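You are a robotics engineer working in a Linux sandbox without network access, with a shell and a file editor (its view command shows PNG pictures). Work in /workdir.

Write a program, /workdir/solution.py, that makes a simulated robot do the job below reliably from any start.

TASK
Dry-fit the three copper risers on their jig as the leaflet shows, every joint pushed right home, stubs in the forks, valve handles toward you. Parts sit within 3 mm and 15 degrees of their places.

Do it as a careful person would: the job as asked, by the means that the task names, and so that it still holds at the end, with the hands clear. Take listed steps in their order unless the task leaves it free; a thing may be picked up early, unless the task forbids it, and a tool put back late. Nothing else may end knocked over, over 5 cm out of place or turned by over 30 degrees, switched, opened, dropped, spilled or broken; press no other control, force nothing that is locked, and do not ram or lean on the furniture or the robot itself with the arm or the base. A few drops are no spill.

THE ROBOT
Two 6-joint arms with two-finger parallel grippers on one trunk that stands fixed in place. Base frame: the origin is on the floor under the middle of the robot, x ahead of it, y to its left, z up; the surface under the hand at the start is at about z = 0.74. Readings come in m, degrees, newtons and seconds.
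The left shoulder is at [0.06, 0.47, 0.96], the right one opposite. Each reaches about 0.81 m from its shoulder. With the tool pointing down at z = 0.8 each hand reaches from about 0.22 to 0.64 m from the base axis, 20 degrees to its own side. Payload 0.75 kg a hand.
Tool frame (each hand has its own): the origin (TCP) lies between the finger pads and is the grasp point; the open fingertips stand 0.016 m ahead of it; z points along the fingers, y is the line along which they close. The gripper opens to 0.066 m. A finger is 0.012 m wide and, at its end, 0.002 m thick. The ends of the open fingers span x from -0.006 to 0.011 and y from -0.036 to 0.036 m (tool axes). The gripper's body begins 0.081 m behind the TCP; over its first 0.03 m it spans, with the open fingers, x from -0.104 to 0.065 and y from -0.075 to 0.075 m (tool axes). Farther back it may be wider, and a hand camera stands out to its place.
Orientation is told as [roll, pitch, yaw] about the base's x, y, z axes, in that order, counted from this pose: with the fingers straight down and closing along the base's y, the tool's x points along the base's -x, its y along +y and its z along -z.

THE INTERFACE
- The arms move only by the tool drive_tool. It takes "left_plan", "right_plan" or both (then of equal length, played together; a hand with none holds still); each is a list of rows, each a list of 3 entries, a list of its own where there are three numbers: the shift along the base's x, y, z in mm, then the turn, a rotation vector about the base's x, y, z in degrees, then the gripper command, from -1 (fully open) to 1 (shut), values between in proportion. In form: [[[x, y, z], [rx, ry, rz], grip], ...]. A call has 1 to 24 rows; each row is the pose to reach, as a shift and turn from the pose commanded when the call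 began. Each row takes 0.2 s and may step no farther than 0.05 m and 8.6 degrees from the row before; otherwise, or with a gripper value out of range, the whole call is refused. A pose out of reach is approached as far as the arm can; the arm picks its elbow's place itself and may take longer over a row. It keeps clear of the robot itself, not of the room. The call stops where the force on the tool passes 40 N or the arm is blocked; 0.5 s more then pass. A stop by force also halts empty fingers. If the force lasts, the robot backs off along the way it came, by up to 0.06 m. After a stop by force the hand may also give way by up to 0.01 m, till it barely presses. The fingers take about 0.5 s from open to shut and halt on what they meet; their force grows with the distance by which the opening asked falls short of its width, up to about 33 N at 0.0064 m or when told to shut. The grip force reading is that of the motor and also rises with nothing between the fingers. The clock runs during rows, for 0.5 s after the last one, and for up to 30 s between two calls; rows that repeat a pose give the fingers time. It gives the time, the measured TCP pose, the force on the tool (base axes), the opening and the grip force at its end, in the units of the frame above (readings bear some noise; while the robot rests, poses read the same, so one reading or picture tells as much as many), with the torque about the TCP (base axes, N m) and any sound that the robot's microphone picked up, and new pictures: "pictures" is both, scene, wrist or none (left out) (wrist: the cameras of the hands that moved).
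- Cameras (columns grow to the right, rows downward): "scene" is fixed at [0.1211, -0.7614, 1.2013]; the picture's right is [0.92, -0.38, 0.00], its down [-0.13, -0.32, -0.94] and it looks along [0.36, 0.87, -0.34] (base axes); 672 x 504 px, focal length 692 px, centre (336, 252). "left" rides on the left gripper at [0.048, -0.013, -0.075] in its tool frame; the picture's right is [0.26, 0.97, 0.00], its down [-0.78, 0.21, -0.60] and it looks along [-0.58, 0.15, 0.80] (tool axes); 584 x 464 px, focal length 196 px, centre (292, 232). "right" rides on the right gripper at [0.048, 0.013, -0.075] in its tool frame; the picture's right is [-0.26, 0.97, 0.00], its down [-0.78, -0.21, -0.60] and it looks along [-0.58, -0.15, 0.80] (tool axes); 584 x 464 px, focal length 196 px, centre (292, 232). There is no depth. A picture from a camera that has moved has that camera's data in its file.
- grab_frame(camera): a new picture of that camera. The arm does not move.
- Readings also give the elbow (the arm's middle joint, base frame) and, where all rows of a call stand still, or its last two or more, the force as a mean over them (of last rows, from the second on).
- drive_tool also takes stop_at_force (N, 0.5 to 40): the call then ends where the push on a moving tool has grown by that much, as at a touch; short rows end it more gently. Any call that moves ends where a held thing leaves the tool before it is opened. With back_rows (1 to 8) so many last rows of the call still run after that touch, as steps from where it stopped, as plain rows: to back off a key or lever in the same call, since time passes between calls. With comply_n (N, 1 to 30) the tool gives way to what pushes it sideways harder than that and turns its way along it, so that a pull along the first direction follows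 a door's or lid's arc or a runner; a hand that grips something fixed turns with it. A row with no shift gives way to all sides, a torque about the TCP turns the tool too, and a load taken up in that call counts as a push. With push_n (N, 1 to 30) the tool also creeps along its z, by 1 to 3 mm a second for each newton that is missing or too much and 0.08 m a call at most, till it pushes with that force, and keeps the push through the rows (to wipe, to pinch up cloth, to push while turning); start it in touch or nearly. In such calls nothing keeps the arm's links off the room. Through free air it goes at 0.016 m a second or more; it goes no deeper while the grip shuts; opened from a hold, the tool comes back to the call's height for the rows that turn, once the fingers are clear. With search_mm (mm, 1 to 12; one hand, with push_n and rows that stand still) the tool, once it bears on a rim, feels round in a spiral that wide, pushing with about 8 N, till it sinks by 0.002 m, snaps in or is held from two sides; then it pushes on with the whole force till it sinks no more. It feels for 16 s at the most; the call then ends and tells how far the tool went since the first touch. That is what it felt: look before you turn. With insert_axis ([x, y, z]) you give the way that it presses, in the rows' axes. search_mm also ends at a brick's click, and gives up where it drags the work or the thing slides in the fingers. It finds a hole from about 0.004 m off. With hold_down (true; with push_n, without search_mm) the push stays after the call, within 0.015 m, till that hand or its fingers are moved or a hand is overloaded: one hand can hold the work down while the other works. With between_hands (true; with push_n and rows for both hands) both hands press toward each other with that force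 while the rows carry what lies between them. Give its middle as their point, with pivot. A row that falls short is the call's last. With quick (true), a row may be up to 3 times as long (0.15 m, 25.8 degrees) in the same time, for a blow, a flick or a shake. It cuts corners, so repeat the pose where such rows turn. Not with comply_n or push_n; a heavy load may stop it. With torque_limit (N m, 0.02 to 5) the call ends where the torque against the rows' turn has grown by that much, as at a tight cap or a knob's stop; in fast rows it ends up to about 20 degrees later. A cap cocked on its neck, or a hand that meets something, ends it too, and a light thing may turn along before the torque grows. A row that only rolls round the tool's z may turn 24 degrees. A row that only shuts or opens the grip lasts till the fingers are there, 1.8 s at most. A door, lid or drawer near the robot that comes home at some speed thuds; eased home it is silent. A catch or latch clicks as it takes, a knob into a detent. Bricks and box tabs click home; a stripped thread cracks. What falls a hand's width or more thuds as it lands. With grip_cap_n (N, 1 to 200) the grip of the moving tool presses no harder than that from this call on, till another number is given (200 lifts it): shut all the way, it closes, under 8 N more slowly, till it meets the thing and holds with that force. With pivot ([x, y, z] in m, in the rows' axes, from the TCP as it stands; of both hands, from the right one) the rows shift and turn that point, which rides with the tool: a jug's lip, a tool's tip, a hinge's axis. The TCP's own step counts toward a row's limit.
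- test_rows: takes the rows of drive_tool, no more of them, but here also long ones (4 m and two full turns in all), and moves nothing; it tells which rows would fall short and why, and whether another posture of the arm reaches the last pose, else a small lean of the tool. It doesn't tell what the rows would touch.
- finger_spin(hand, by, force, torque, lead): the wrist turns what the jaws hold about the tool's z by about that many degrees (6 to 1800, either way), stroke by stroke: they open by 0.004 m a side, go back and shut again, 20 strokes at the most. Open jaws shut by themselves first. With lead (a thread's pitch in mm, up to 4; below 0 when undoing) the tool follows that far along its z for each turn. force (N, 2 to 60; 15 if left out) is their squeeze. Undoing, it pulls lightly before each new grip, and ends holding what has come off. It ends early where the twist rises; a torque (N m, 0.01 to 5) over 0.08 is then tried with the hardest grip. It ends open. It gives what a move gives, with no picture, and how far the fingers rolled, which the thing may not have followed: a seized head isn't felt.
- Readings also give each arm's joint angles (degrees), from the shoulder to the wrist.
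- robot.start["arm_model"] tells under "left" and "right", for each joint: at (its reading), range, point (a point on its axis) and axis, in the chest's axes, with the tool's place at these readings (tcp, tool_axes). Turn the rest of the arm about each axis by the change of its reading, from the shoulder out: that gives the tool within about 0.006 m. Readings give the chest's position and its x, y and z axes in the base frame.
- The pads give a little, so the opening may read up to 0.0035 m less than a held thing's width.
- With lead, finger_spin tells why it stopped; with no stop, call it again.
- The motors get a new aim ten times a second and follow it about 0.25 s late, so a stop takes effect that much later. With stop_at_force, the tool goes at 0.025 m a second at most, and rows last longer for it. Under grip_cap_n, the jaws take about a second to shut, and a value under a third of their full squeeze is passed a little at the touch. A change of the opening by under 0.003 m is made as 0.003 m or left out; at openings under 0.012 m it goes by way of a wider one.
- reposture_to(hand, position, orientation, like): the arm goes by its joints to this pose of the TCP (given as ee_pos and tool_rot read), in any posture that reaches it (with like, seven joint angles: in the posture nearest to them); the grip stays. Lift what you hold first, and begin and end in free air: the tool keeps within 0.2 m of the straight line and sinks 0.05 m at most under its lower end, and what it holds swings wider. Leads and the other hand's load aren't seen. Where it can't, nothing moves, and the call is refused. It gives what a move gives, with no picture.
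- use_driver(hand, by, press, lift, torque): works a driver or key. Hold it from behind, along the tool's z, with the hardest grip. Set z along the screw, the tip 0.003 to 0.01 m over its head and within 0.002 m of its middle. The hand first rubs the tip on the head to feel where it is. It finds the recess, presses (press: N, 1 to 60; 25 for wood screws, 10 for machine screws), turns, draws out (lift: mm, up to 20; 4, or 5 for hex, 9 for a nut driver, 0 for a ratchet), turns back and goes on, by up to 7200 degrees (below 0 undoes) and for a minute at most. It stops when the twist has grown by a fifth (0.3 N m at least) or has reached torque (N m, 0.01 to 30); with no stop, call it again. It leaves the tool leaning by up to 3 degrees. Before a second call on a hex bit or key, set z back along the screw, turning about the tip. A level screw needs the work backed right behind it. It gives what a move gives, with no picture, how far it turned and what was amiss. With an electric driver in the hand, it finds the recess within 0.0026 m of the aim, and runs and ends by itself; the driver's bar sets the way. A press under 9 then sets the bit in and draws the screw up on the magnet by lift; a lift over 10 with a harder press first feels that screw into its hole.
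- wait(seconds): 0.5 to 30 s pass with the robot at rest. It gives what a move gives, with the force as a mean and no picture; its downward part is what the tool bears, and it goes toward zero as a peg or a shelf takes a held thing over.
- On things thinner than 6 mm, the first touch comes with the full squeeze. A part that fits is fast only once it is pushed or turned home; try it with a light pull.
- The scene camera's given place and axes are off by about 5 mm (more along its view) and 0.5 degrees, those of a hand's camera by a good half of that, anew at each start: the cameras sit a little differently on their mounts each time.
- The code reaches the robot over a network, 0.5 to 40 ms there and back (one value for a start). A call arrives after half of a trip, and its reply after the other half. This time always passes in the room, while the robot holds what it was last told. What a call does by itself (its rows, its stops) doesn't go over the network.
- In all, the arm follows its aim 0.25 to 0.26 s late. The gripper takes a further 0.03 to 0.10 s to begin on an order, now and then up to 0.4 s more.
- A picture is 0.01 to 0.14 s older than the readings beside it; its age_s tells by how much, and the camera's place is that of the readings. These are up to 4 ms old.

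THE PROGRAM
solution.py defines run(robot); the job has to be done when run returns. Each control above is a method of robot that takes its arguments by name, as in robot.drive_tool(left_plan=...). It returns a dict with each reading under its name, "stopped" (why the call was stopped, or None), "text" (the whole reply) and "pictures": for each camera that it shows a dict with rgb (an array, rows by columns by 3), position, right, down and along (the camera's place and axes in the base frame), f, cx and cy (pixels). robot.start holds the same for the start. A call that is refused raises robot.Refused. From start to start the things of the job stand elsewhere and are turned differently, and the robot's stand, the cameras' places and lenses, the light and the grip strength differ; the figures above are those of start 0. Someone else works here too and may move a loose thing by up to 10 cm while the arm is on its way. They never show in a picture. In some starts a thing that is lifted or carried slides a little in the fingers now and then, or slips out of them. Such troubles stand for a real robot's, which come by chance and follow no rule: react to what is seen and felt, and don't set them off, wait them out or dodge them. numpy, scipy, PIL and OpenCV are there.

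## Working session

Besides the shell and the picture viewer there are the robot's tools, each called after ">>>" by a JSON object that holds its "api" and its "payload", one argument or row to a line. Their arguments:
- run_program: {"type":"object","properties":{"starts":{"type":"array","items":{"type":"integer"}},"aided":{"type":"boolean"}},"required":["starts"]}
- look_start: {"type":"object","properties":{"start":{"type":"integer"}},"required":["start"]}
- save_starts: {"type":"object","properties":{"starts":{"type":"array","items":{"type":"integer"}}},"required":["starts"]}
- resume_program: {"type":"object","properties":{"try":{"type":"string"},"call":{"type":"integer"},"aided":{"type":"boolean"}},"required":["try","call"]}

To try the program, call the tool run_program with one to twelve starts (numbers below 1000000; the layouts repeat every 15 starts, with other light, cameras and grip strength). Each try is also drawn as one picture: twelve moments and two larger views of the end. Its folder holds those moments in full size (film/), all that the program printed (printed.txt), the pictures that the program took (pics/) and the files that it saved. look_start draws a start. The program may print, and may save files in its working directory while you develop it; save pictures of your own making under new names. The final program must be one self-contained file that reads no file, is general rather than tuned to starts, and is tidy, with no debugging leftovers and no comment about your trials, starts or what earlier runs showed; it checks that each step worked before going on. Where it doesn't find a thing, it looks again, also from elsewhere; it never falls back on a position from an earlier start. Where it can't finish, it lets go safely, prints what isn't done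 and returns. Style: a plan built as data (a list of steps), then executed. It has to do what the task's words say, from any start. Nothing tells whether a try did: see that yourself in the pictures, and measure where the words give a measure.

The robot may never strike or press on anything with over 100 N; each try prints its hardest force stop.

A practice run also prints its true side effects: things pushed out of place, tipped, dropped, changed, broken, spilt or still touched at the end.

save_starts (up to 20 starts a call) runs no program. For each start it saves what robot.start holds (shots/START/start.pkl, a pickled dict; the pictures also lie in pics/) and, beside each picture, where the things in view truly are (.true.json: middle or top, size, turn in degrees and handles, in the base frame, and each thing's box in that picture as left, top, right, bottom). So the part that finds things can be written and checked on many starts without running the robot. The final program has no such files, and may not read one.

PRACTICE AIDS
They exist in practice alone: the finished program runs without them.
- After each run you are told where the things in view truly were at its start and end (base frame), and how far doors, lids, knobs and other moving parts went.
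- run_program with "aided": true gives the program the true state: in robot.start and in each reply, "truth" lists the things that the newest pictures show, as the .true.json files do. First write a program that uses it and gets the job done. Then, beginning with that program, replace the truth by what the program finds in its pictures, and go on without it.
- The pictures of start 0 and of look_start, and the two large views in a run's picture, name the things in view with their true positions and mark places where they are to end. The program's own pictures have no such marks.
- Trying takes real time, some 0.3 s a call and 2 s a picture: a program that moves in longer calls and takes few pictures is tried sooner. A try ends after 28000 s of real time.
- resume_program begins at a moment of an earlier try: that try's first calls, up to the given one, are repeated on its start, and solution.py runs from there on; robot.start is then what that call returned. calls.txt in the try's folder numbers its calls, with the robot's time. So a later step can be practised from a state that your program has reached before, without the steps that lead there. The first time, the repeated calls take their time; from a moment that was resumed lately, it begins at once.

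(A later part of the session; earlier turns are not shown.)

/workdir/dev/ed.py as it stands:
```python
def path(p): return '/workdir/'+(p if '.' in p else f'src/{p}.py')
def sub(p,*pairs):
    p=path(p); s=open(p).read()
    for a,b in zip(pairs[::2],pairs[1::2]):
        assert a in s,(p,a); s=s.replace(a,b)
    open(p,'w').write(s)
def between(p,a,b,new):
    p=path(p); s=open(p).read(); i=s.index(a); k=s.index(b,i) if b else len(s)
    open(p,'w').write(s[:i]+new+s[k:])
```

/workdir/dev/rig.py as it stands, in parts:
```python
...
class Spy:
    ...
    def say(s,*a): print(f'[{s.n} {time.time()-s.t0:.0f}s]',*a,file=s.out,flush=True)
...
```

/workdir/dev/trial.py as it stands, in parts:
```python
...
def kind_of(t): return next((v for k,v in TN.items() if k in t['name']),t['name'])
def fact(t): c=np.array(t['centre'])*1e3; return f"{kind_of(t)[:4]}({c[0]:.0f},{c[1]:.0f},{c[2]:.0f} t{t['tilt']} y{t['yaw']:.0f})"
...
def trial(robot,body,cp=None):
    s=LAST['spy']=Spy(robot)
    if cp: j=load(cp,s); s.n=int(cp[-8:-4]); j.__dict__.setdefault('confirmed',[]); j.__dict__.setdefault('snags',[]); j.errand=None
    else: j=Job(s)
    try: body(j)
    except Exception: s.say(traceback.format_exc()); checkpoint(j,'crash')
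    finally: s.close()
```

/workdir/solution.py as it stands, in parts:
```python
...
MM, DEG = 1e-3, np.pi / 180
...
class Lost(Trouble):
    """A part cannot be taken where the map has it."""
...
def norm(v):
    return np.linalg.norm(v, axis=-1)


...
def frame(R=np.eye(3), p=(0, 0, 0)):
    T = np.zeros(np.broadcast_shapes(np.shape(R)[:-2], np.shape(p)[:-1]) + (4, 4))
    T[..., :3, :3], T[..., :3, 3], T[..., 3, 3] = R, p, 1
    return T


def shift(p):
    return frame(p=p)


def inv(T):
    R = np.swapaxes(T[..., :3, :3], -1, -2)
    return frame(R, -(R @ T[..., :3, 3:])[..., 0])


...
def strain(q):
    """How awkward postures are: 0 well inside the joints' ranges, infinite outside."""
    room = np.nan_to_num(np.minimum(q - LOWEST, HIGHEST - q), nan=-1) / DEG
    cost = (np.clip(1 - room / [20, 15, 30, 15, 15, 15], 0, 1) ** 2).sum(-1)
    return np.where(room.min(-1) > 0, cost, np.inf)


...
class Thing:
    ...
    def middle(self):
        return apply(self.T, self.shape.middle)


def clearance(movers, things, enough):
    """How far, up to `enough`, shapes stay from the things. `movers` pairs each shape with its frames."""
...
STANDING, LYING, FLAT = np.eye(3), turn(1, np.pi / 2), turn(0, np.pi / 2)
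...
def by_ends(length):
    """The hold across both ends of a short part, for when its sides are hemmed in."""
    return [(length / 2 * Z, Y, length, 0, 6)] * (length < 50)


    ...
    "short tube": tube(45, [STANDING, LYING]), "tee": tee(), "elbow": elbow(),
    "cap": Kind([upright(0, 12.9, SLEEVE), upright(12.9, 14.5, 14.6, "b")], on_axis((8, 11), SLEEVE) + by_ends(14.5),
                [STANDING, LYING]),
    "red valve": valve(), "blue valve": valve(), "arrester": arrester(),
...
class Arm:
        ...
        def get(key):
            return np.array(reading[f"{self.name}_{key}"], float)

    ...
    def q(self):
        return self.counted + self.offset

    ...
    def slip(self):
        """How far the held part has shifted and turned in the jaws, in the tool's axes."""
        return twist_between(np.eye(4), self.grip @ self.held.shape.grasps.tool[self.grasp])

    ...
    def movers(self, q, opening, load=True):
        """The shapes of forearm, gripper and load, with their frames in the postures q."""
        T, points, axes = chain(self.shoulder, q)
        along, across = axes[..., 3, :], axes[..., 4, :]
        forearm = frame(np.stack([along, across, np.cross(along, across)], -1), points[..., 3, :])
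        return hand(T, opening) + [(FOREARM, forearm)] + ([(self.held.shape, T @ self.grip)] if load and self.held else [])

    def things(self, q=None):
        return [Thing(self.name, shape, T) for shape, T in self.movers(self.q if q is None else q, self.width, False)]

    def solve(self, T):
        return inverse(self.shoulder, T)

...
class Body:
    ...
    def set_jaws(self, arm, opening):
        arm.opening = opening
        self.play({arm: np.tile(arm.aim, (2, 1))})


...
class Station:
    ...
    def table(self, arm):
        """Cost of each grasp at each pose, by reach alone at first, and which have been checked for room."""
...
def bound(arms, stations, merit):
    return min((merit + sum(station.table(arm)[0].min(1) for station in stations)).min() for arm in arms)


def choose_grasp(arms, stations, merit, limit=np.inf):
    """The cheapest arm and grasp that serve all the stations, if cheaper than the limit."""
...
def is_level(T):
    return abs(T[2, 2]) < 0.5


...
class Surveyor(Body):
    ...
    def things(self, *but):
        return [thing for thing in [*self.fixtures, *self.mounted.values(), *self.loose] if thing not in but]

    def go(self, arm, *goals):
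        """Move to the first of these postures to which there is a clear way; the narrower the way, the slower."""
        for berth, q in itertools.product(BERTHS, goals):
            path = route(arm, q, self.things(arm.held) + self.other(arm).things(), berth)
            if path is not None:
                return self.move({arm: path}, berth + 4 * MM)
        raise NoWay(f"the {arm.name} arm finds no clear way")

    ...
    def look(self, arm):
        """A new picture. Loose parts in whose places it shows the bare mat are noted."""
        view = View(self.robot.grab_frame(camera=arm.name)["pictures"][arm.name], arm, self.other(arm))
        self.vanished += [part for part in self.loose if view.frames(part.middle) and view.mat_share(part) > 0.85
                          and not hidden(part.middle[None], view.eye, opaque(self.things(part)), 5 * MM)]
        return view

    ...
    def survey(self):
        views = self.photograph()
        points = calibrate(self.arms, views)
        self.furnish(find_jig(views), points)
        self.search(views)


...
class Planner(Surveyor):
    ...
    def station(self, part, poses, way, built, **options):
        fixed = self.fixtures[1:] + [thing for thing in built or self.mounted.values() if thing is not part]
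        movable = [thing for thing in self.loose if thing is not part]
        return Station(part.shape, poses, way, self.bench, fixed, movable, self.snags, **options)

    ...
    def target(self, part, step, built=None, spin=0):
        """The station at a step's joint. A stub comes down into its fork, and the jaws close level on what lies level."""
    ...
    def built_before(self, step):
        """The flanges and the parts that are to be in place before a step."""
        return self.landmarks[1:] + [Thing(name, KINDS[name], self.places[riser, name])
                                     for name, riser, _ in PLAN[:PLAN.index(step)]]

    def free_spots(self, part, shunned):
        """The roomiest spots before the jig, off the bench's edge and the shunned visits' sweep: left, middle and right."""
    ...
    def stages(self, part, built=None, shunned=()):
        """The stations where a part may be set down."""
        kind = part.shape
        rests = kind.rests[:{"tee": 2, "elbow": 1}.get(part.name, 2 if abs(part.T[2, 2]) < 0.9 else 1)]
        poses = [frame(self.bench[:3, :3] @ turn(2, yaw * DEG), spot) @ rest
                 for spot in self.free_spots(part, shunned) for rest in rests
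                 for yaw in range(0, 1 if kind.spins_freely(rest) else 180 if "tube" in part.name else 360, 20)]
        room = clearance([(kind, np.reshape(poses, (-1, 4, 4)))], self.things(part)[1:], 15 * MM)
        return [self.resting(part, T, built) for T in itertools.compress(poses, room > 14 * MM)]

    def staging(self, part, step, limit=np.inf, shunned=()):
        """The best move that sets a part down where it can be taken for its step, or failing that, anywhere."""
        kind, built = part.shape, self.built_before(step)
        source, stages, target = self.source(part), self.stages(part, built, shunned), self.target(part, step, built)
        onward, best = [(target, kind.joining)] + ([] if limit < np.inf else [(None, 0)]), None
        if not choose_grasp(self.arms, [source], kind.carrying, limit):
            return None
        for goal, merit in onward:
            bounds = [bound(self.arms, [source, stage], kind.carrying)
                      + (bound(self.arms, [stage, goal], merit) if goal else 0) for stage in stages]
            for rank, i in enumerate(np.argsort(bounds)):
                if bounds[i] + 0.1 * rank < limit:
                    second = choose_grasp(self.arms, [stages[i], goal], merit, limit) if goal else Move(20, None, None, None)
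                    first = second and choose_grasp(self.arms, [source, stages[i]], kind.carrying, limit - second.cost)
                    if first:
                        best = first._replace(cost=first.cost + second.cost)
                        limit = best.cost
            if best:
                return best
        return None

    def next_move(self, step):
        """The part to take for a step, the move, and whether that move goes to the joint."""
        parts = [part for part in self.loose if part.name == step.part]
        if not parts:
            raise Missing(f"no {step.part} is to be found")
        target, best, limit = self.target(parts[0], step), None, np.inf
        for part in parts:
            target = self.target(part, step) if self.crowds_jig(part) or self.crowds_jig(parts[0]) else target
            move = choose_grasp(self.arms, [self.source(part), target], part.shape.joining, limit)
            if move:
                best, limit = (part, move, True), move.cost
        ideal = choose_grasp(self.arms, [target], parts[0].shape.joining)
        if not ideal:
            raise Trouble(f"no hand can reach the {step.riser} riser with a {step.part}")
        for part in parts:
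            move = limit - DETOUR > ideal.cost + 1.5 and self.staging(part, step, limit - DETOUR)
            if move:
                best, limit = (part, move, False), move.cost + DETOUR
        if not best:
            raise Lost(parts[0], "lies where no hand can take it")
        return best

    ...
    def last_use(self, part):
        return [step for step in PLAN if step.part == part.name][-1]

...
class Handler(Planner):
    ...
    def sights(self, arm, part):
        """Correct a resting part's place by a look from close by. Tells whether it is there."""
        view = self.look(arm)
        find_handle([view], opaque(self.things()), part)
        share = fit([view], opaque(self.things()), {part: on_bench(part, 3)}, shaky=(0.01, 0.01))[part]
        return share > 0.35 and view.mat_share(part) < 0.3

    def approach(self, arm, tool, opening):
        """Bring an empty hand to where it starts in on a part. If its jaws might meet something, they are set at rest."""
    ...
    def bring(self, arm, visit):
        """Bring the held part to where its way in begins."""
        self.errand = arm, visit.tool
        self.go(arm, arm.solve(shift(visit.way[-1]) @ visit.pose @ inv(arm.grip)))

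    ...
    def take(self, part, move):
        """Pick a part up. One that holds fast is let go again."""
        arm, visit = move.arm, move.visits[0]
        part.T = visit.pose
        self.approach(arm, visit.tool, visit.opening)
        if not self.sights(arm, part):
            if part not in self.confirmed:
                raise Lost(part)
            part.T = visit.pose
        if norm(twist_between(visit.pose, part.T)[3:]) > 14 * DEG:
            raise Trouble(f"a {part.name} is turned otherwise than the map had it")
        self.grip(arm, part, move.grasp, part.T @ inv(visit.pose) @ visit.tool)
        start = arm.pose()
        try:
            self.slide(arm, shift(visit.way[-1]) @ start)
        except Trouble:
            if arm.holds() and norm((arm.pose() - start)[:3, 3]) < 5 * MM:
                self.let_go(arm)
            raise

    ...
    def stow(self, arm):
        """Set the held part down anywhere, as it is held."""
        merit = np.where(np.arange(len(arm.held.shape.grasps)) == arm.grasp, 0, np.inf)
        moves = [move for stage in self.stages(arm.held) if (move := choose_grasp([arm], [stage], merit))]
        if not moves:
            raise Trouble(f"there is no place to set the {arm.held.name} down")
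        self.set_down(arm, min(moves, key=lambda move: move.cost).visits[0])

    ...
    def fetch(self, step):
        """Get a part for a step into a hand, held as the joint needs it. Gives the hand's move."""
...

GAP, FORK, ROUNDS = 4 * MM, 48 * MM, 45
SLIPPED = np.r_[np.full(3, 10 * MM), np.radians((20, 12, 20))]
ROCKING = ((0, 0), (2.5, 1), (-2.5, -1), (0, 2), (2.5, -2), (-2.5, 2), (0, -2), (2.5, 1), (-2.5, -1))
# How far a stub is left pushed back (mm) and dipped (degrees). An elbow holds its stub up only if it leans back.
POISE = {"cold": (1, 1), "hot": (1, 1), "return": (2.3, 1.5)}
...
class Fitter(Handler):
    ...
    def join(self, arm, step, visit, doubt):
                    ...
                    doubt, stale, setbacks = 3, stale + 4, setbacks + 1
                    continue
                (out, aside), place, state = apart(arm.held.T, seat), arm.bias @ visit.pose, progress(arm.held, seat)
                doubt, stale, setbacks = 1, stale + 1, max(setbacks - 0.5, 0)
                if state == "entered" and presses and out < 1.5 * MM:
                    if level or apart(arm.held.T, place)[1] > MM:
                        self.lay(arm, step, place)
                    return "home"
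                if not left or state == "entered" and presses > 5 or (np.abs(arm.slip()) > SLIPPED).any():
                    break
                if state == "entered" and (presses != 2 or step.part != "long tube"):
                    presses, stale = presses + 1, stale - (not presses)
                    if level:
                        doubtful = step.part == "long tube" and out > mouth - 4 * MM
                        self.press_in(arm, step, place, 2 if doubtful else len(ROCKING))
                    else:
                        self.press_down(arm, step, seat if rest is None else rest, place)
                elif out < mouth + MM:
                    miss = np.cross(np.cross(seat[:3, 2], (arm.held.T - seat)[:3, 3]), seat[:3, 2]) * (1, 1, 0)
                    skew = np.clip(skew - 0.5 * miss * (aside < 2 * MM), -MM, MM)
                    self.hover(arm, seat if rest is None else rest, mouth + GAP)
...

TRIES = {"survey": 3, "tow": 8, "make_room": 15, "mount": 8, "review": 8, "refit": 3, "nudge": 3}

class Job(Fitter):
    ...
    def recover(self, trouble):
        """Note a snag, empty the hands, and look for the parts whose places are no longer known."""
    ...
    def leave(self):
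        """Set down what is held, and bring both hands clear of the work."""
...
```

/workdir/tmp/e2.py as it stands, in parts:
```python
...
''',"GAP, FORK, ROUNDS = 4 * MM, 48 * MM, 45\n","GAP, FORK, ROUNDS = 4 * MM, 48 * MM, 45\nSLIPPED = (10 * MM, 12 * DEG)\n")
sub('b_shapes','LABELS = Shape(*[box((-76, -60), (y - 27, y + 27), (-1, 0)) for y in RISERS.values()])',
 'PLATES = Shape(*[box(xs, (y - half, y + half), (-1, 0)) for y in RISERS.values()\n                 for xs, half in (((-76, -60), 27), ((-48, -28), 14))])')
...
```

View /workdir/tmp/m.png

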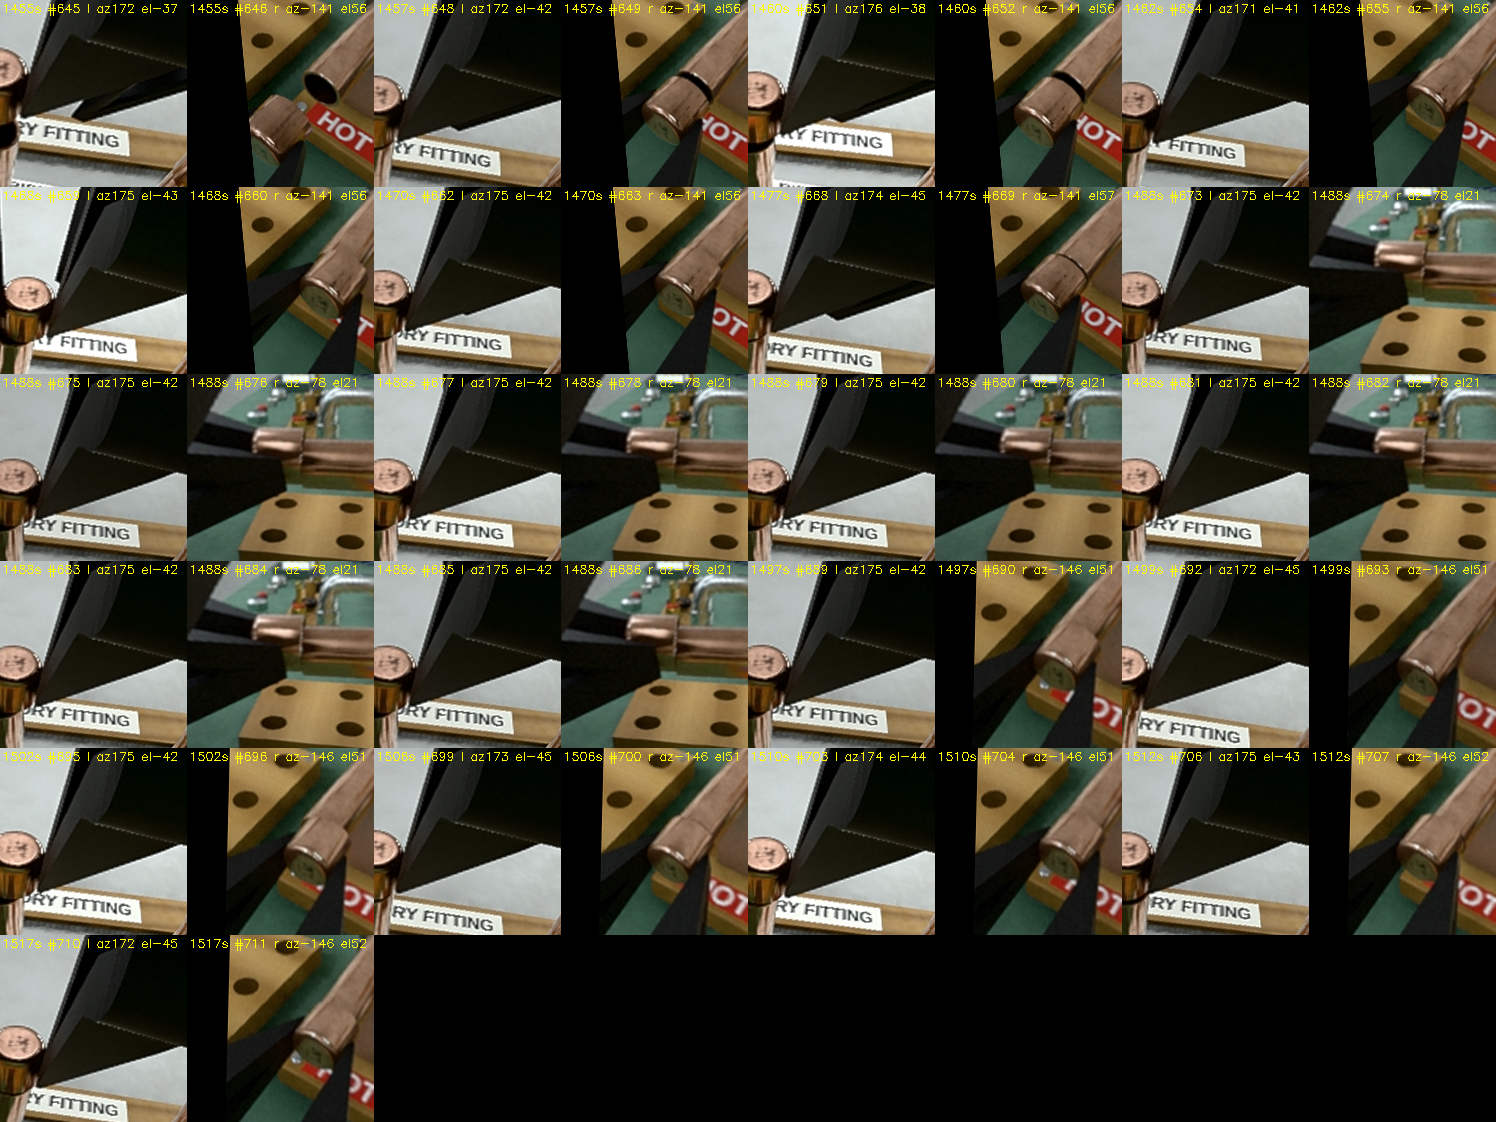

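```bash
cd /workdir; cat tmp/vturn.py; cat dev/trial.py; cat build.py; sed -n 1,60p src/a_base.py
```

```text
import sys,glob; sys.path.insert(0,'/workdir/dev')
from rig import *
fs=[f for f in sorted(glob.glob('/workdir/runs/0[45]*/fits/*_sights.pkl')+glob.glob('/workdir/runs/0[45]*/fits/*_fault.pkl')) if f[14:17]>='048'][int(sys.argv[1])::2]
for f in fs:
    V,things,loose,a,k,seen=load(f); p=list(loose)[-1]
    if 'valve' not in p.name: continue
    for v in V: v.rgb=cv2.imdecode(v.rgb,1)
    t=time.time(); T0=p.T; s0=fit(V,things,loose,*a,**k)[p]; d=(twist_between(T0,p.T)[3:]@T0[:3,2])/DEG; r=[]
    for off in (0,RNG.uniform(-45,45)):
        p.T=T0@frame(turn(2,off*DEG)); find_handle(V,things,p); r.append((twist_between(T0,p.T)[3:]@T0[:3,2])/DEG)
    print(f[14:25],f[-16:-4],p.name[:4],f'{s0:.2f}/{d:.0f} | {r[0]:.0f} {r[1]:.0f} (from {off:.0f}) col {handle_colours(V,p)[p.name]:.2f}',f'{time.time()-t:.1f}s','<<<' if max(abs(x-d) for x in r)>4 else '',flush=True)
from rig import *
import glob,copy,resource
TN={'medium cut':'medium tube','long cut':'long tube','short cut':'short tube','tee':'tee','elbow':'elbow','end cap':'cap','red-':'red valve','blue-':'blue valve','arrester':'arrester'}
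def kind_of(t): return next((v for k,v in TN.items() if k in t['name']),t['name'])
def fact(t): c=np.array(t['centre'])*1e3; return f"{kind_of(t)[:4]}({c[0]:.0f},{c[1]:.0f},{c[2]:.0f} t{t['tilt']} y{t['yaw']:.0f})"
def facts(j,riser):
    if riser=='bench': return ' '.join(fact(t) for t in j.robot.seen if 'red-' in t['name'] or t['centre'][2]>.8 and 'long' in t['name'])
    p=j.places[riser,'flange'][:3,3]
    return ' '.join(fact(t) for t in sorted(j.robot.seen,key=lambda t:t['centre'][2]) if abs(t['centre'][1]-p[1])<.025 and abs(t['centre'][0]-p[0]+.05)<.09 and t['centre'][2]>.785)
def near(j,p):
    T=[t for t in j.robot.seen if kind_of(t)==p.name]
    return fact(min(T,key=lambda t:norm(np.array(t['centre'])-p.middle))) if T else ''
def off(j,key):
    p=j.mounted[key]; P=j.places[key]; d=(p.middle-apply(P,p.shape.middle))/MM; w=twist_between(P,p.T)[3:]/DEG
    return f"{key[1][:4]}[{d[0]:.1f} {d[1]:.1f} {d[2]:.1f}|{w[0]:.0f} {w[1]:.0f} {w[2]:.0f}]"
def wrap(name,before=None,after=None):
    f=getattr(Job,name)
    def g(j,*a,**k):
        if before: before(j,*a,**k)
        r=f(j,*a,**k)
        if after: after(j,r,*a,**k)
        return r
    setattr(Job,name,g)
LAST={}
_fit=sol.fit
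def fit(views,things,loose,*a,**k):
    who=sys._getframe(1).f_code.co_name
    if who in('measure','sights','fault') and len(loose)+(who=='sights')>1:
        s=LAST['spy']; V=[copy.copy(v) for v in views]
        for v in V: v.rgb=cv2.imencode('.png',v.rgb,[cv2.IMWRITE_PNG_COMPRESSION,1])[1]; v.arm=None
        os.makedirs('fits',exist_ok=True); os.path.exists(f'fits/{s.n:04d}_{who}.pkl') or dump((V,things,loose,a,k,s.seen),f'fits/{s.n:04d}_{who}.pkl')
    r=_fit(views,things,loose,*a,**k); LAST.update(views=views,things=list(things)+[t for t in loose if t not in things],shares={**LAST['shares'],**r} if who=='measure' and len(loose)==1 else r); return r
sol.fit=fit
def snap(j,tag,P,size=150):
    V=LAST['views']; sheet([crop(v,LAST['things'],P,size,3) for v in V[:4]],min(len(V),4),f'{j.robot.n:04d}_{tag}.jpg')
def sh(): return ' '.join(f'{x:.2f}' for x in LAST['shares'].values())
def m_after(j,seat,arm,step,pose,doubt):
    part=arm.held; b=(apply(arm.bias,part.T[:3,3])-part.T[:3,3])/MM
    x=None if seat is None else (inv(frame(swing(Z,seat[:3,2]),seat[:3,3]))@part.T)
    G=part.shape.grasps.tool[arm.grasp]; s=twist_between(inv(G),arm.grip)
    j.robot.say('  meas',None if x is None else f'{(x[:3,3]/MM).round(1)} tilt {angle_between(x[:3,2],Z)/DEG:.0f}',sh(),'bias',b.round(1),'slip',(s[:3]/MM).round(1),(s[3:]/DEG).round(),off(j,(step.riser,step.base)),facts(j,step.riser))
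    T=part.T; part.T=inv(arm.bias)@T; snap(j,'m',pose[:3,3]); part.T=T
wrap('measure',after=m_after)
wrap('advance',after=lambda j,r,arm,seat,out,force,radii=():j.robot.say(f'     push to {out/MM:.1f} {force}N -> {r/MM:.1f} aside {apart(arm.held.T,seat)[1]/MM:.1f}',j.robot.last[arm.name+'_wrist_force']))
wrap('hover',after=lambda j,r,arm,seat,out,lift=0:j.robot.say('     hover',(np.array(apart(arm.held.T,shift(lift*Z)@seat))/MM).round(1)))
wrap('lay',after=lambda j,r,arm,step,place,out=0:j.robot.say('     lay',((arm.held.T-place)[:3,3]/MM).round(1)))
wrap('take',before=lambda j,part,m:j.robot.say('take',told(j,part,m)),after=lambda j,r,part,m:j.robot.say('  width',m.arm.width))
def s_before(j,arm,part): LAST['was']=part.T
def s_after(j,r,arm,part):
    d=twist_between(LAST['was'],part.T); j.robot.say('  sight',r,sh(),(d[:3]/MM).round(1),(d[3:]/DEG).round(),(part.middle/MM).round(1),near(j,part)); snap(j,'s',part.middle,200)
wrap('sights',s_before,s_after)
wrap('set_down',after=lambda j,r,arm,v:j.robot.say('  set down'))
wrap('recover',before=lambda j,t:j.robot.say('RECOVER',t,t and [f.name for f in traceback.extract_tb(t.__traceback__) if f.name!='g']),after=lambda j,r,t:checkpoint(j,f'recovered, missing {j.missing()}'))
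def w_after(j,r,arm,step,visit,spent=()):
    w=j.other(arm).camera()[:3,3]-visit.pose[:3,3]; w0=apply(visit.tool,EYE)-visit.pose[:3,3]
    j.robot.say(f'  watch d{norm(w)/MM:.0f} axis{angle_between(w,visit.pose[:3,2])/DEG:.0f} own{angle_between(w,w0)/DEG:.0f}')
wrap('watch',after=w_after)
def g_after(j,r,step,views):
    p,b=j.mounted[step.key],j.mounted[step.below]
    j.robot.say('  fault',r,sh(),off(j,step.below),off(j,step.key),f'rel {apart(p.T,b.T@outlet(step.base,step.part))[0]/MM:.1f}',facts(j,step.riser)); snap(j,'g',p.middle,220)
wrap('fault',after=g_after)
def checkpoint(j,tag): dump(j,f'cp{j.robot.n:04d}.pkl'); j.robot.say('==',tag,f'clock {j.robot.last["clock"]:.0f} cpu {time.process_time():.0f} mem {resource.getrusage(0).ru_maxrss//1000}')
for a in ('mount','refit','review','nudge'): wrap(a,after=lambda j,r,step,a=a:checkpoint(j,f'{a} {step.riser} {step.part} -> {[t[0] for t in r]}'))
wrap("fingering",after=lambda j,r,*a:j.robot.say("finger",r and (r[0].name,tool(r[1]))))
wrap('survey',after=lambda j,r:checkpoint(j,f'survey jig {j.jig.T[:3,3]/MM} missing {j.missing()}'))
wrap('search',after=lambda j,r,*a,**k:j.robot.say('search done, missing',j.missing(),[f'{p.name[:4]}{(p.middle/MM).round().astype(int).tolist()}' for p in j.loose]))
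def finish(j,agenda):
    undone=j.work(agenda); j.leave(); undone=[' '.join(map(str,t)) for t in undone]; j.robot.say('UNDONE',undone); print('undone',len(undone),undone[:3])
def rest_of(j): return [t for t in AGENDA[3:] if t[0]!='mount' or t[1].key not in j.mounted]
def trial(robot,body,cp=None):
    s=LAST['spy']=Spy(robot)
    if cp: j=load(cp,s); s.n=int(cp[-8:-4]); j.__dict__.setdefault('confirmed',[]); j.__dict__.setdefault('snags',[]); j.errand=None
    else: j=Job(s)
    try: body(j)
    except Exception: s.say(traceback.format_exc()); checkpoint(j,'crash')
    finally: s.close()
import glob,sys
s=''.join(open(f).read() for f in sorted(glob.glob('/workdir/src/[a-z]_*.py')))
open('/workdir/dev/sol.py','w').write(s)
if 'final' in sys.argv: open('/workdir/solution.py','w').write(s)
"""Dry-fits the three copper risers on their jig.

Both hands first photograph the bench. The pictures calibrate the arms and give the places of the jig, the
leaflet and the parts. Then the steps in PLAN are done in turn: one hand brings a part to its joint, the other
hand's camera measures part and joint, and the part is eased in, pushed home and checked in new pictures.

Lengths are in metres and angles in radians, except in the tables of shapes (mm) and where a name says degrees.
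"""
import itertools
from collections import Counter, namedtuple
from contextlib import suppress
from functools import cache, cached_property

import cv2
import numpy as np
from scipy.linalg import block_diag
from scipy.ndimage import uniform_filter1d
from scipy.sparse.csgraph import dijkstra
from scipy.spatial import ConvexHull
from scipy.spatial.transform import Rotation

MM, DEG = 1e-3, np.pi / 180
X, Y, Z = np.eye(3)
RNG = np.random.default_rng(0)


class Trouble(Exception):
    """A step did not work out."""


class Missing(Trouble):
    """The map has no part of a kind that is needed."""


class NoWay(Trouble):
    """An arm finds no clear way to its goal."""


class Unjoined(Trouble):
    """A part has not entered its joint."""


class Lost(Trouble):
    """A part cannot be taken where the map has it."""

    def __init__(self, part, why="is not where it was"):
        super().__init__(f"a {part.name} {why}")
        self.part = part


# ---------------------------------------------------------------- frames

def norm(v):
    return np.linalg.norm(v, axis=-1)


def unit(v):
    return v / np.maximum(norm(v), 1e-12)[..., None]
```

```bash
cd /workdir; python3 - <<'E'
import sys; sys.path.insert(0,'dev')
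from ed import *
sub('a_base','f"a {part.name} {why}"','f"the {part.name} {why}"')
sub('g_job','''        rests = kind.rests[:{"tee": 2, "elbow": 1}.get(part.name, 2 if abs(part.T[2, 2]) < 0.9 else 1)]
''','''        stands = (part.T @ kind.likenesses)[:, 2, 2].max() > 0.9
        rests = kind.rests[:{"tee": 2, "elbow": 1}.get(part.name, 1 if stands else 3)]
''')
between('g_job','    def staging(','    def next_move(','''    def staging(self, part, step, limit=np.inf, shunned=()):
        """The best move that sets a part down where it can be taken for its step.

        Failing that, where it can be put back in its usual rest, or else anywhere.
        """
        kind, built, best = part.shape, self.built_before(step), None
        source, stages = self.source(part), self.stages(part, built, shunned)
        if not choose_grasp(self.arms, [source], kind.carrying, limit):
            return None
        usual = [stage.poses for stage in stages if is_level(stage.poses[0]) == is_level(kind.rests[0])]
        onward = [(0, [self.target(part, step, built)], kind.joining),
                  (20, [self.station(part, np.reshape(usual, (-1, 4, 4)), source.way, built)], kind.carrying),
                  (40, [], kind.carrying)]
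        for extra, goal, merit in onward[:1 if limit < np.inf else 3]:
            bounds = [bound(self.arms, [source, stage], kind.carrying) + bound(self.arms, [stage, *goal], merit)
                      for stage in stages]
            for rank, i in enumerate(np.argsort(bounds)):
                if bounds[i] + 0.1 * rank < limit:
                    second = choose_grasp(self.arms, [stages[i], *goal], merit, limit)
                    first = second and choose_grasp(self.arms, [source, stages[i]], kind.carrying, limit - second.cost)
                    if first:
                        limit = first.cost + second.cost
                        best = first._replace(cost=limit + extra)
            if best:
                return best
        return None

''')
sub('f_plan','station.table(arm)[0].min(1) for','station.table(arm)[0].min(1, initial=np.inf) for')
sub('b_shapes','''by_ends(14.5),
                [STANDING, LYING]),''','''by_ends(14.5),
                [STANDING, LYING, FLAT @ FLAT]),''')
sub('h_work','f"a {part.name} is turned otherwise','f"the {part.name} is turned otherwise','"mount": 8','"mount": 14',
'''                if not left or state == "entered" and presses > 5 or (np.abs(arm.slip()) > SLIPPED).any():
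                    break
''','''                if not left or state == "entered" and presses > 5 or (np.abs(arm.slip()) > SLIPPED).any():
                    break
                if state == "outside" and not arm.solve(seat @ shift(mouth * Z) @ inv(arm.grip))[2] > STRETCHED:
                    break
''','GAP, FORK, ROUNDS = 4 * MM, 48 * MM, 45\n','GAP, FORK, ROUNDS = 4 * MM, 48 * MM, 45\n# With its elbow straighter than this, an arm is too unsteady to make a joint.\nSTRETCHED = 27 * DEG\n')
E
python3 build.py; cat > tmp/drop.py <<'E'
import sys; sys.path.insert(0,'/workdir/dev')
from trial import *
def drop(j,part,high):
    "take a part, tumble it from some height over a free spot"
    step=j.last_use(part); move=choose_grasp(j.arms,[j.source(part)],part.shape.carrying); j.take(part,move); arm=move.arm
    spots=j.free_spots(part,()); spot=min(spots,key=lambda s:norm(s-arm.shoulder))
    for k in range(3000):
        T=frame(Rotation.random(random_state=k+j.robot.n*7).as_matrix(),spot+high*Z); tl=T@inv(arm.grip); q=arm.solve(tl)
        if T[2,2]<(-.2 if part.name=='cap' and k<2000 else .4) and strain(q)<.5 and clearance(arm.movers(q[None],arm.width+.02),j.things(part),.02)[0]>.012: break
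    j.go(arm,q); j.set_jaws(arm,arm.width+.02); arm.held=None; j.robot.say('dropped',part.name,part.T[:3,2].round(2))
    j.recover(Lost(part))
    new=[p for p in j.loose if p.name==part.name]; new=new and min(new,key=lambda p:norm(p.middle-part.middle))
    j.robot.say('FOUND',new and (new.middle/MM,new.T[:3,2],new.T[2,:3]),[fact(t) for t in j.robot.seen if kind_of(t)==part.name])
    return new
def body(j):
    j.survey(); caps=j.jig.T[1,3]>-.02
    for name,high in ([('cap',.04),('cap',.08),('cap',.06)] if caps else [('red valve',.07),('arrester',.08)]):
        part=min((p for p in j.loose if p.name==name and not hasattr(p,'done')),key=lambda p:p.middle[0])
        try:
            new=drop(j,part,high)
            if not new: continue
            new.done=1; step=j.last_use(new)
            if caps:
                move=choose_grasp(j.arms,[j.source(new)],new.shape.carrying); v=move.visits[0]; new.T=v.pose; j.approach(move.arm,v.tool,v.opening); j.sights(move.arm,new)
            else:
                others=[p for p in j.loose if p.name==name and p is not new]
                for p in others: p.name='other'
                move=j.fetch(step); j.bring(move.arm,move.visits[1]); j.look(move.arm); j.stow(move.arm)
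        except Trouble as t:
            j.robot.say('TROUBLE',t); j.recover(t)
    j.leave()
def run(robot): trial(robot,body)
E
cp tmp/drop.py solution.py
```

```text
(no output)
```

>>> {"api": "run_program", "payload": {
  "starts": [0,3],
  "aided": true
}}

```text
start 0: the program ran to its end; ended at 333 s after 131 calls; force stops 0; side effects: none; picture: runs/058_start0/film.png
truly, at the start (base frame, m): medium cut tube middle [0.408, 0.172, 0.778], turned 90.0 degrees; medium cut tube middle [0.456, 0.218, 0.778], turned 90.0 degrees; medium cut tube middle [0.504, 0.172, 0.778], turned 90.0 degrees; bright copper tee middle [0.299, 0.065, 0.749], turned -164.0 degrees; bright copper tee middle [0.309, -0.16, 0.749], turned -178.0 degrees; bright copper elbow middle [0.367, -0.015, 0.749], turned 149.0 degrees; long cut tube middle [0.613, -0.201, 0.748], turned 8.0 degrees; bright end cap middle [0.643, 0.16, 0.747], turned -131.0 degrees; long cut tube middle [0.432, -0.066, 0.748], turned -3.0 degrees; bright end cap middle [0.629, -0.126, 0.747], turned 5.0 degrees; long cut tube middle [0.39, -0.107, 0.748], turned -11.0 degrees; bright end cap middle [0.296, -0.031, 0.747], turned 83.0 degrees; short cut tube middle [0.465, 0.277, 0.762], turned -109.0 degrees; short cut tube middle [0.353, 0.333, 0.762], turned 53.0 degrees; red-handled ball valve middle [0.612, -0.007, 0.765], turned -178.0 degrees; water hammer arrester middle [0.512, 0.249, 0.78], turned -34.0 degrees
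truly, at the end (base frame, m): medium cut tube middle [0.408, 0.172, 0.778], turned 90.0 degrees; medium cut tube middle [0.456, 0.218, 0.778], turned 90.0 degrees; medium cut tube middle [0.504, 0.172, 0.778], turned 90.0 degrees; bright copper tee middle [0.299, 0.065, 0.749], turned -164.0 degrees; bright copper tee middle [0.309, -0.16, 0.749], turned -178.0 degrees; bright copper elbow middle [0.367, -0.015, 0.749], turned 149.0 degrees; long cut tube middle [0.613, -0.201, 0.748], turned 8.0 degrees; bright end cap middle [0.643, 0.16, 0.747], turned -131.0 degrees; long cut tube middle [0.432, -0.066, 0.748], turned -3.0 degrees; bright end cap middle [0.492, -0.288, 0.749], turned -32.0 degrees; long cut tube middle [0.39, -0.107, 0.748], turned -11.0 degrees; bright end cap middle [0.422, -0.295, 0.749], turned -17.0 degrees; short cut tube middle [0.465, 0.277, 0.762], turned -109.0 degrees; red-handled ball valve middle [0.612, -0.007, 0.765], turned -178.0 degrees; water hammer arrester middle [0.512, 0.249, 0.78], turned -34.0 degrees; blue-handled ball valve middle [0.392, 0.111, 0.765], turned -120.0 degrees

start 3: the program ran to its end; ended at 479 s after 188 calls; force stops 0; side effects: none; picture: runs/058_start3/film.png
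truly, at the start (base frame, m): medium cut tube middle [0.408, 0.122, 0.778], turned 90.0 degrees; medium cut tube middle [0.456, 0.168, 0.778], turned 90.0 degrees; medium cut tube middle [0.504, 0.122, 0.778], turned 90.0 degrees; bright copper tee middle [0.328, 0.077, 0.749], turned 174.0 degrees; bright copper tee middle [0.371, -0.265, 0.749], turned -176.0 degrees; bright copper elbow middle [0.407, -0.018, 0.749], turned 154.0 degrees; long cut tube middle [0.614, -0.269, 0.748], turned -14.0 degrees; bright end cap middle [0.275, 0.129, 0.747], turned 118.0 degrees; long cut tube middle [0.514, -0.245, 0.754], turned 35.0 degrees; bright end cap middle [0.266, -0.101, 0.747], turned -153.0 degrees; long cut tube middle [0.442, -0.24, 0.754], turned 0.0 degrees; bright end cap middle [0.305, -0.036, 0.747], turned 60.0 degrees; short cut tube middle [0.275, 0.228, 0.762], turned 177.0 degrees; short cut tube middle [0.309, -0.119, 0.762], turned 50.0 degrees; red-handled ball valve middle [0.443, -0.145, 0.765], turned 122.0 degrees; water hammer arrester middle [0.624, 0.128, 0.78], turned 161.0 degrees
truly, at the end (base frame, m): medium cut tube middle [0.408, 0.122, 0.778], turned 90.0 degrees; medium cut tube middle [0.456, 0.168, 0.778], turned 90.0 degrees; medium cut tube middle [0.504, 0.122, 0.778], turned 90.0 degrees; bright copper tee middle [0.328, 0.077, 0.749], turned 174.0 degrees; bright copper tee middle [0.371, -0.265, 0.749], turned -176.0 degrees; bright copper elbow middle [0.407, -0.018, 0.749], turned 154.0 degrees; long cut tube middle [0.614, -0.269, 0.748], turned -14.0 degrees; bright end cap middle [0.275, 0.129, 0.747], turned 118.0 degrees; long cut tube middle [0.514, -0.245, 0.754], turned 35.0 degrees; bright end cap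 middle [0.266, -0.101, 0.747], turned -153.0 degrees; long cut tube middle [0.442, -0.24, 0.754], turned 0.0 degrees; bright end cap middle [0.355, -0.063, 0.747], turned 52.0 degrees; short cut tube middle [0.275, 0.228, 0.762], turned 177.0 degrees; short cut tube middle [0.309, -0.119, 0.762], turned 50.0 degrees; red-handled ball valve middle [0.383, -0.14, 0.764], turned -89.0 degrees; water hammer arrester middle [0.332, 0.157, 0.78], turned -78.0 degrees
```

```bash
cd /workdir; cp tmp/final_056.py solution.py; cut -c1-230 runs/058_start0/exp.txt | grep -v "search done"; cut -c1-230 runs/058_start3/exp.txt | grep -v "search done"; grep "search done" runs/058_start0/exp.txt | cut -c1-80
```

```text
[67 170s] == survey jig [549.23   3.86 756.23] missing [] clock 166 cpu 20 mem 509
[67 170s] take cap@[-249, -31] R c0.4 hold[0, 0, 11] d8 az-146/t0/r-166
[70 176s]   sight True 0.66 [-0.3 -0.3 -0.4] [ 0.  0. -0.] [299.9 -28.3 746.3] cap(296,-31,747 t0 y83)
[75 184s]   width 0.0164
[75 198s] TROUBLE the right arm finds no clear way
[75 198s] RECOVER the right arm finds no clear way ['body', 'drop', 'go']
[82 237s]   set down
[82 237s] == recovered, missing [] clock 213 cpu 35 mem 509
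[82 237s] take cap@[-180, -210] R c0.5 hold[0, 0, 11] d8 az-128/t0/r42
[85 241s]   sight True 0.72 [-1.6 -1.5 -0.5] [ 0. -0.  0.] [ 368.7 -208.1  745.9] cap(363,-210,747 t0 y-107)
[89 249s]   width 0.0164
[92 263s] dropped cap [-0.37  0.84  0.4 ]
[92 263s] RECOVER the cap is not where it was []
[102 288s] == recovered, missing [] clock 259 cpu 40 mem 509
[102 288s] FOUND (array([ 428.31, -293.21,  747.56]), array([-0.37, -0.93,  0.  ]), array([-1., -0.,  0.])) ['cap(643,160,747 t0 y-131)', 'cap(629,-126,747 t0 y5)', 'cap(422,-295,749 t90 y-17)']
[106 295s]   sight True 0.75 [-1.1  1.  -0.1] [-0.  0.  2.] [ 427.5 -292.3  747.7] cap(422,-295,749 t90 y-17)
[106 295s] take cap@[85, -126] R c0.8 hold[0, 0, 11] d8 az50/t40/r-0
[110 303s]   sight True 0.74 [-2.1 -1.4 -0.1] [ 0. -0. -0.] [ 632.3 -123.3  746.4] cap(629,-126,747 t0 y5)
[114 309s]   width 0.0164
[116 318s] dropped cap [ 0.9  -0.2   0.39]
[116 318s] RECOVER the cap is not where it was []
[127 349s] == recovered, missing [] clock 321 cpu 45 mem 509
[127 349s] FOUND (array([ 427.53, -292.34,  747.72]), array([-0.33, -0.94,  0.  ]), array([-1.,  0.,  0.])) ['cap(643,160,747 t0 y-131)', 'cap(492,-288,749 t90 y-32)', 'cap(422,-295,749 t90 y-17)']
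[130 355s]   sight True 0.77 [-0.1  0.2 -0.2] [-0.  0. -0.] [ 427.4 -292.2  747.6] cap(422,-295,749 t90 y-17)
[130 355s] RECOVER None None
[130 355s] == recovered, missing [] clock 327 cpu 45 mem 509
[67 163s] == survey jig [544.17 -48.13 755.12] missing [] clock 163 cpu 21 mem 521
[67 164s] take red valve@[-103, -96] R c0.2 hold[0, 0, 20] d2 az5/t20/r-179
[71 172s]   sight True 0.60 [ 0.7  1.2 -0.5] [ 1. -1. -1.] [ 442.7 -143.6  762.1] red (443,-145,765 t0 y122)
[74 178s]   width 0.0254
[77 190s] dropped red valve [-0.66 -0.68  0.33]
[77 190s] RECOVER the red valve is not where it was []
[90 232s] == recovered, missing [] clock 228 cpu 28 mem 521
[90 232s] FOUND (array([ 412.08, -106.94,  762.03]), array([-0.11, -0.1 ,  0.99]), array([0.15, 0.01, 0.99])) ['red (413,-108,764 t9 y-54)']
[90 232s] take red valve@[-133, -58] L c6.6 hold[-11, 0, 24] d2 az-45/t50/r11 > az-90/t50/r-0
[94 241s]   sight True 0.65 [ 0.8 -1.  -1. ] [ 0. -0. -1.] [ 412.6 -107.6  760.9] red (413,-108,764 t9 y-54)
[99 251s]   width 0.0473
[107 271s]   set down
[107 271s] take arrester@[-186, 325] L c0.1 hold[0, 0, 42] d2 az51/t30/r-179
[110 278s]   sight True 0.59 [-0.1  0.9 -0.1] [ 0. -0.  0.] [356.  276.3 777.8] arre(624,128,780 t0 y161)
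[114 284s]   width 0.0251
[116 290s]    !! ['heard: thud']
[116 290s] dropped arrester [0.88 0.34 0.32]
[116 290s] RECOVER the arrester is not where it was []
[171 467s] == recovered, missing ['arrester'] clock 438 cpu 62 mem 521
[171 467s] FOUND (array([622.51, 129.93, 776.99]), array([-0.  , -0.01,  1.  ]), array([0.  , 0.01, 1.  ])) ['arre(624,128,780 t0 y161)']
[171 467s] take arrester@[79, 178] L c3.3 hold[0, 0, 33] d2 az-59/t40/r0 > az-42/t40/r-0
[174 474s]   sight True 0.75 [-0.1 -0.7 -1.2] [-0.  0. -0.] [622.7 129.6 775.7] arre(624,128,780 t0 y161)
[179 483s]   width 0.0237
[187 503s]   set down
[187 503s] RECOVER None None
[187 503s] == recovered, missing ['arrester'] clock 474 cpu 63 mem 521
[67 170s] search done, missing [] ['long[619, -197, 746]', 'long[436, -63, 747]'
[102 288s] search done, missing [] ['long[619, -197, 746]', 'long[436, -63, 747]
[127 349s] search done, missing [] ['long[619, -197, 746]', 'long[436, -63, 747]
```

View /workdir/runs/058_start0/film.png

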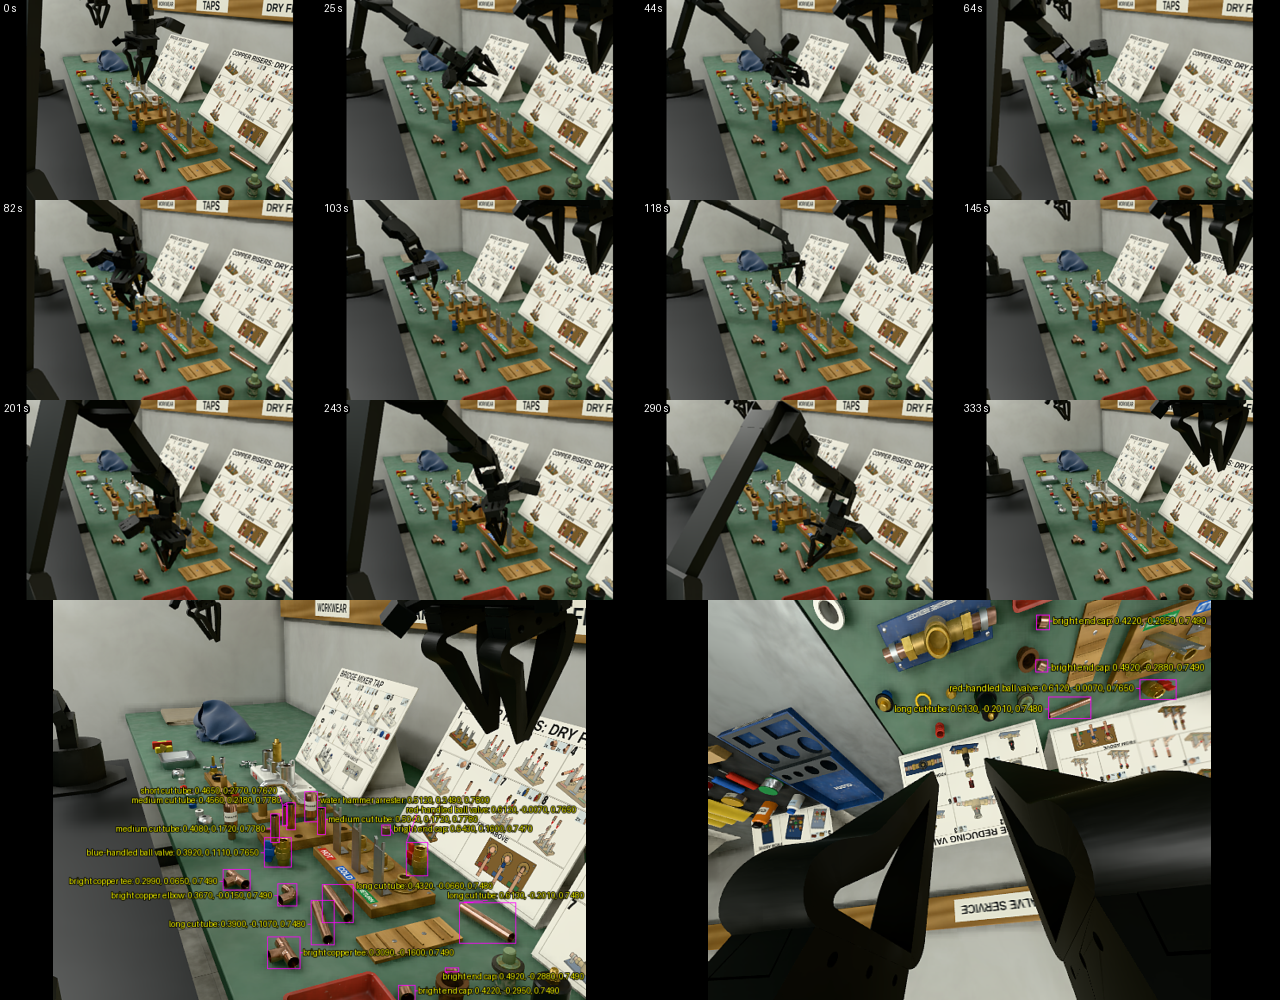

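```bash
cd /workdir; python3 tmp/seq.py 058_start0 425 -294 749 235 335 22 6; cp tmp/m.png tmp/m1.png;  python3 tmp/seq.py 058_start0 494 -288 749 290 335 22 6; python3 -c "
import cv2,numpy as np
cv2.imwrite('/workdir/tmp/m1.png',np.vstack([cv2.imread('/workdir/tmp/m1.png'),cv2.imread('/workdir/tmp/m.png')]))"
```

```text
10
5
```

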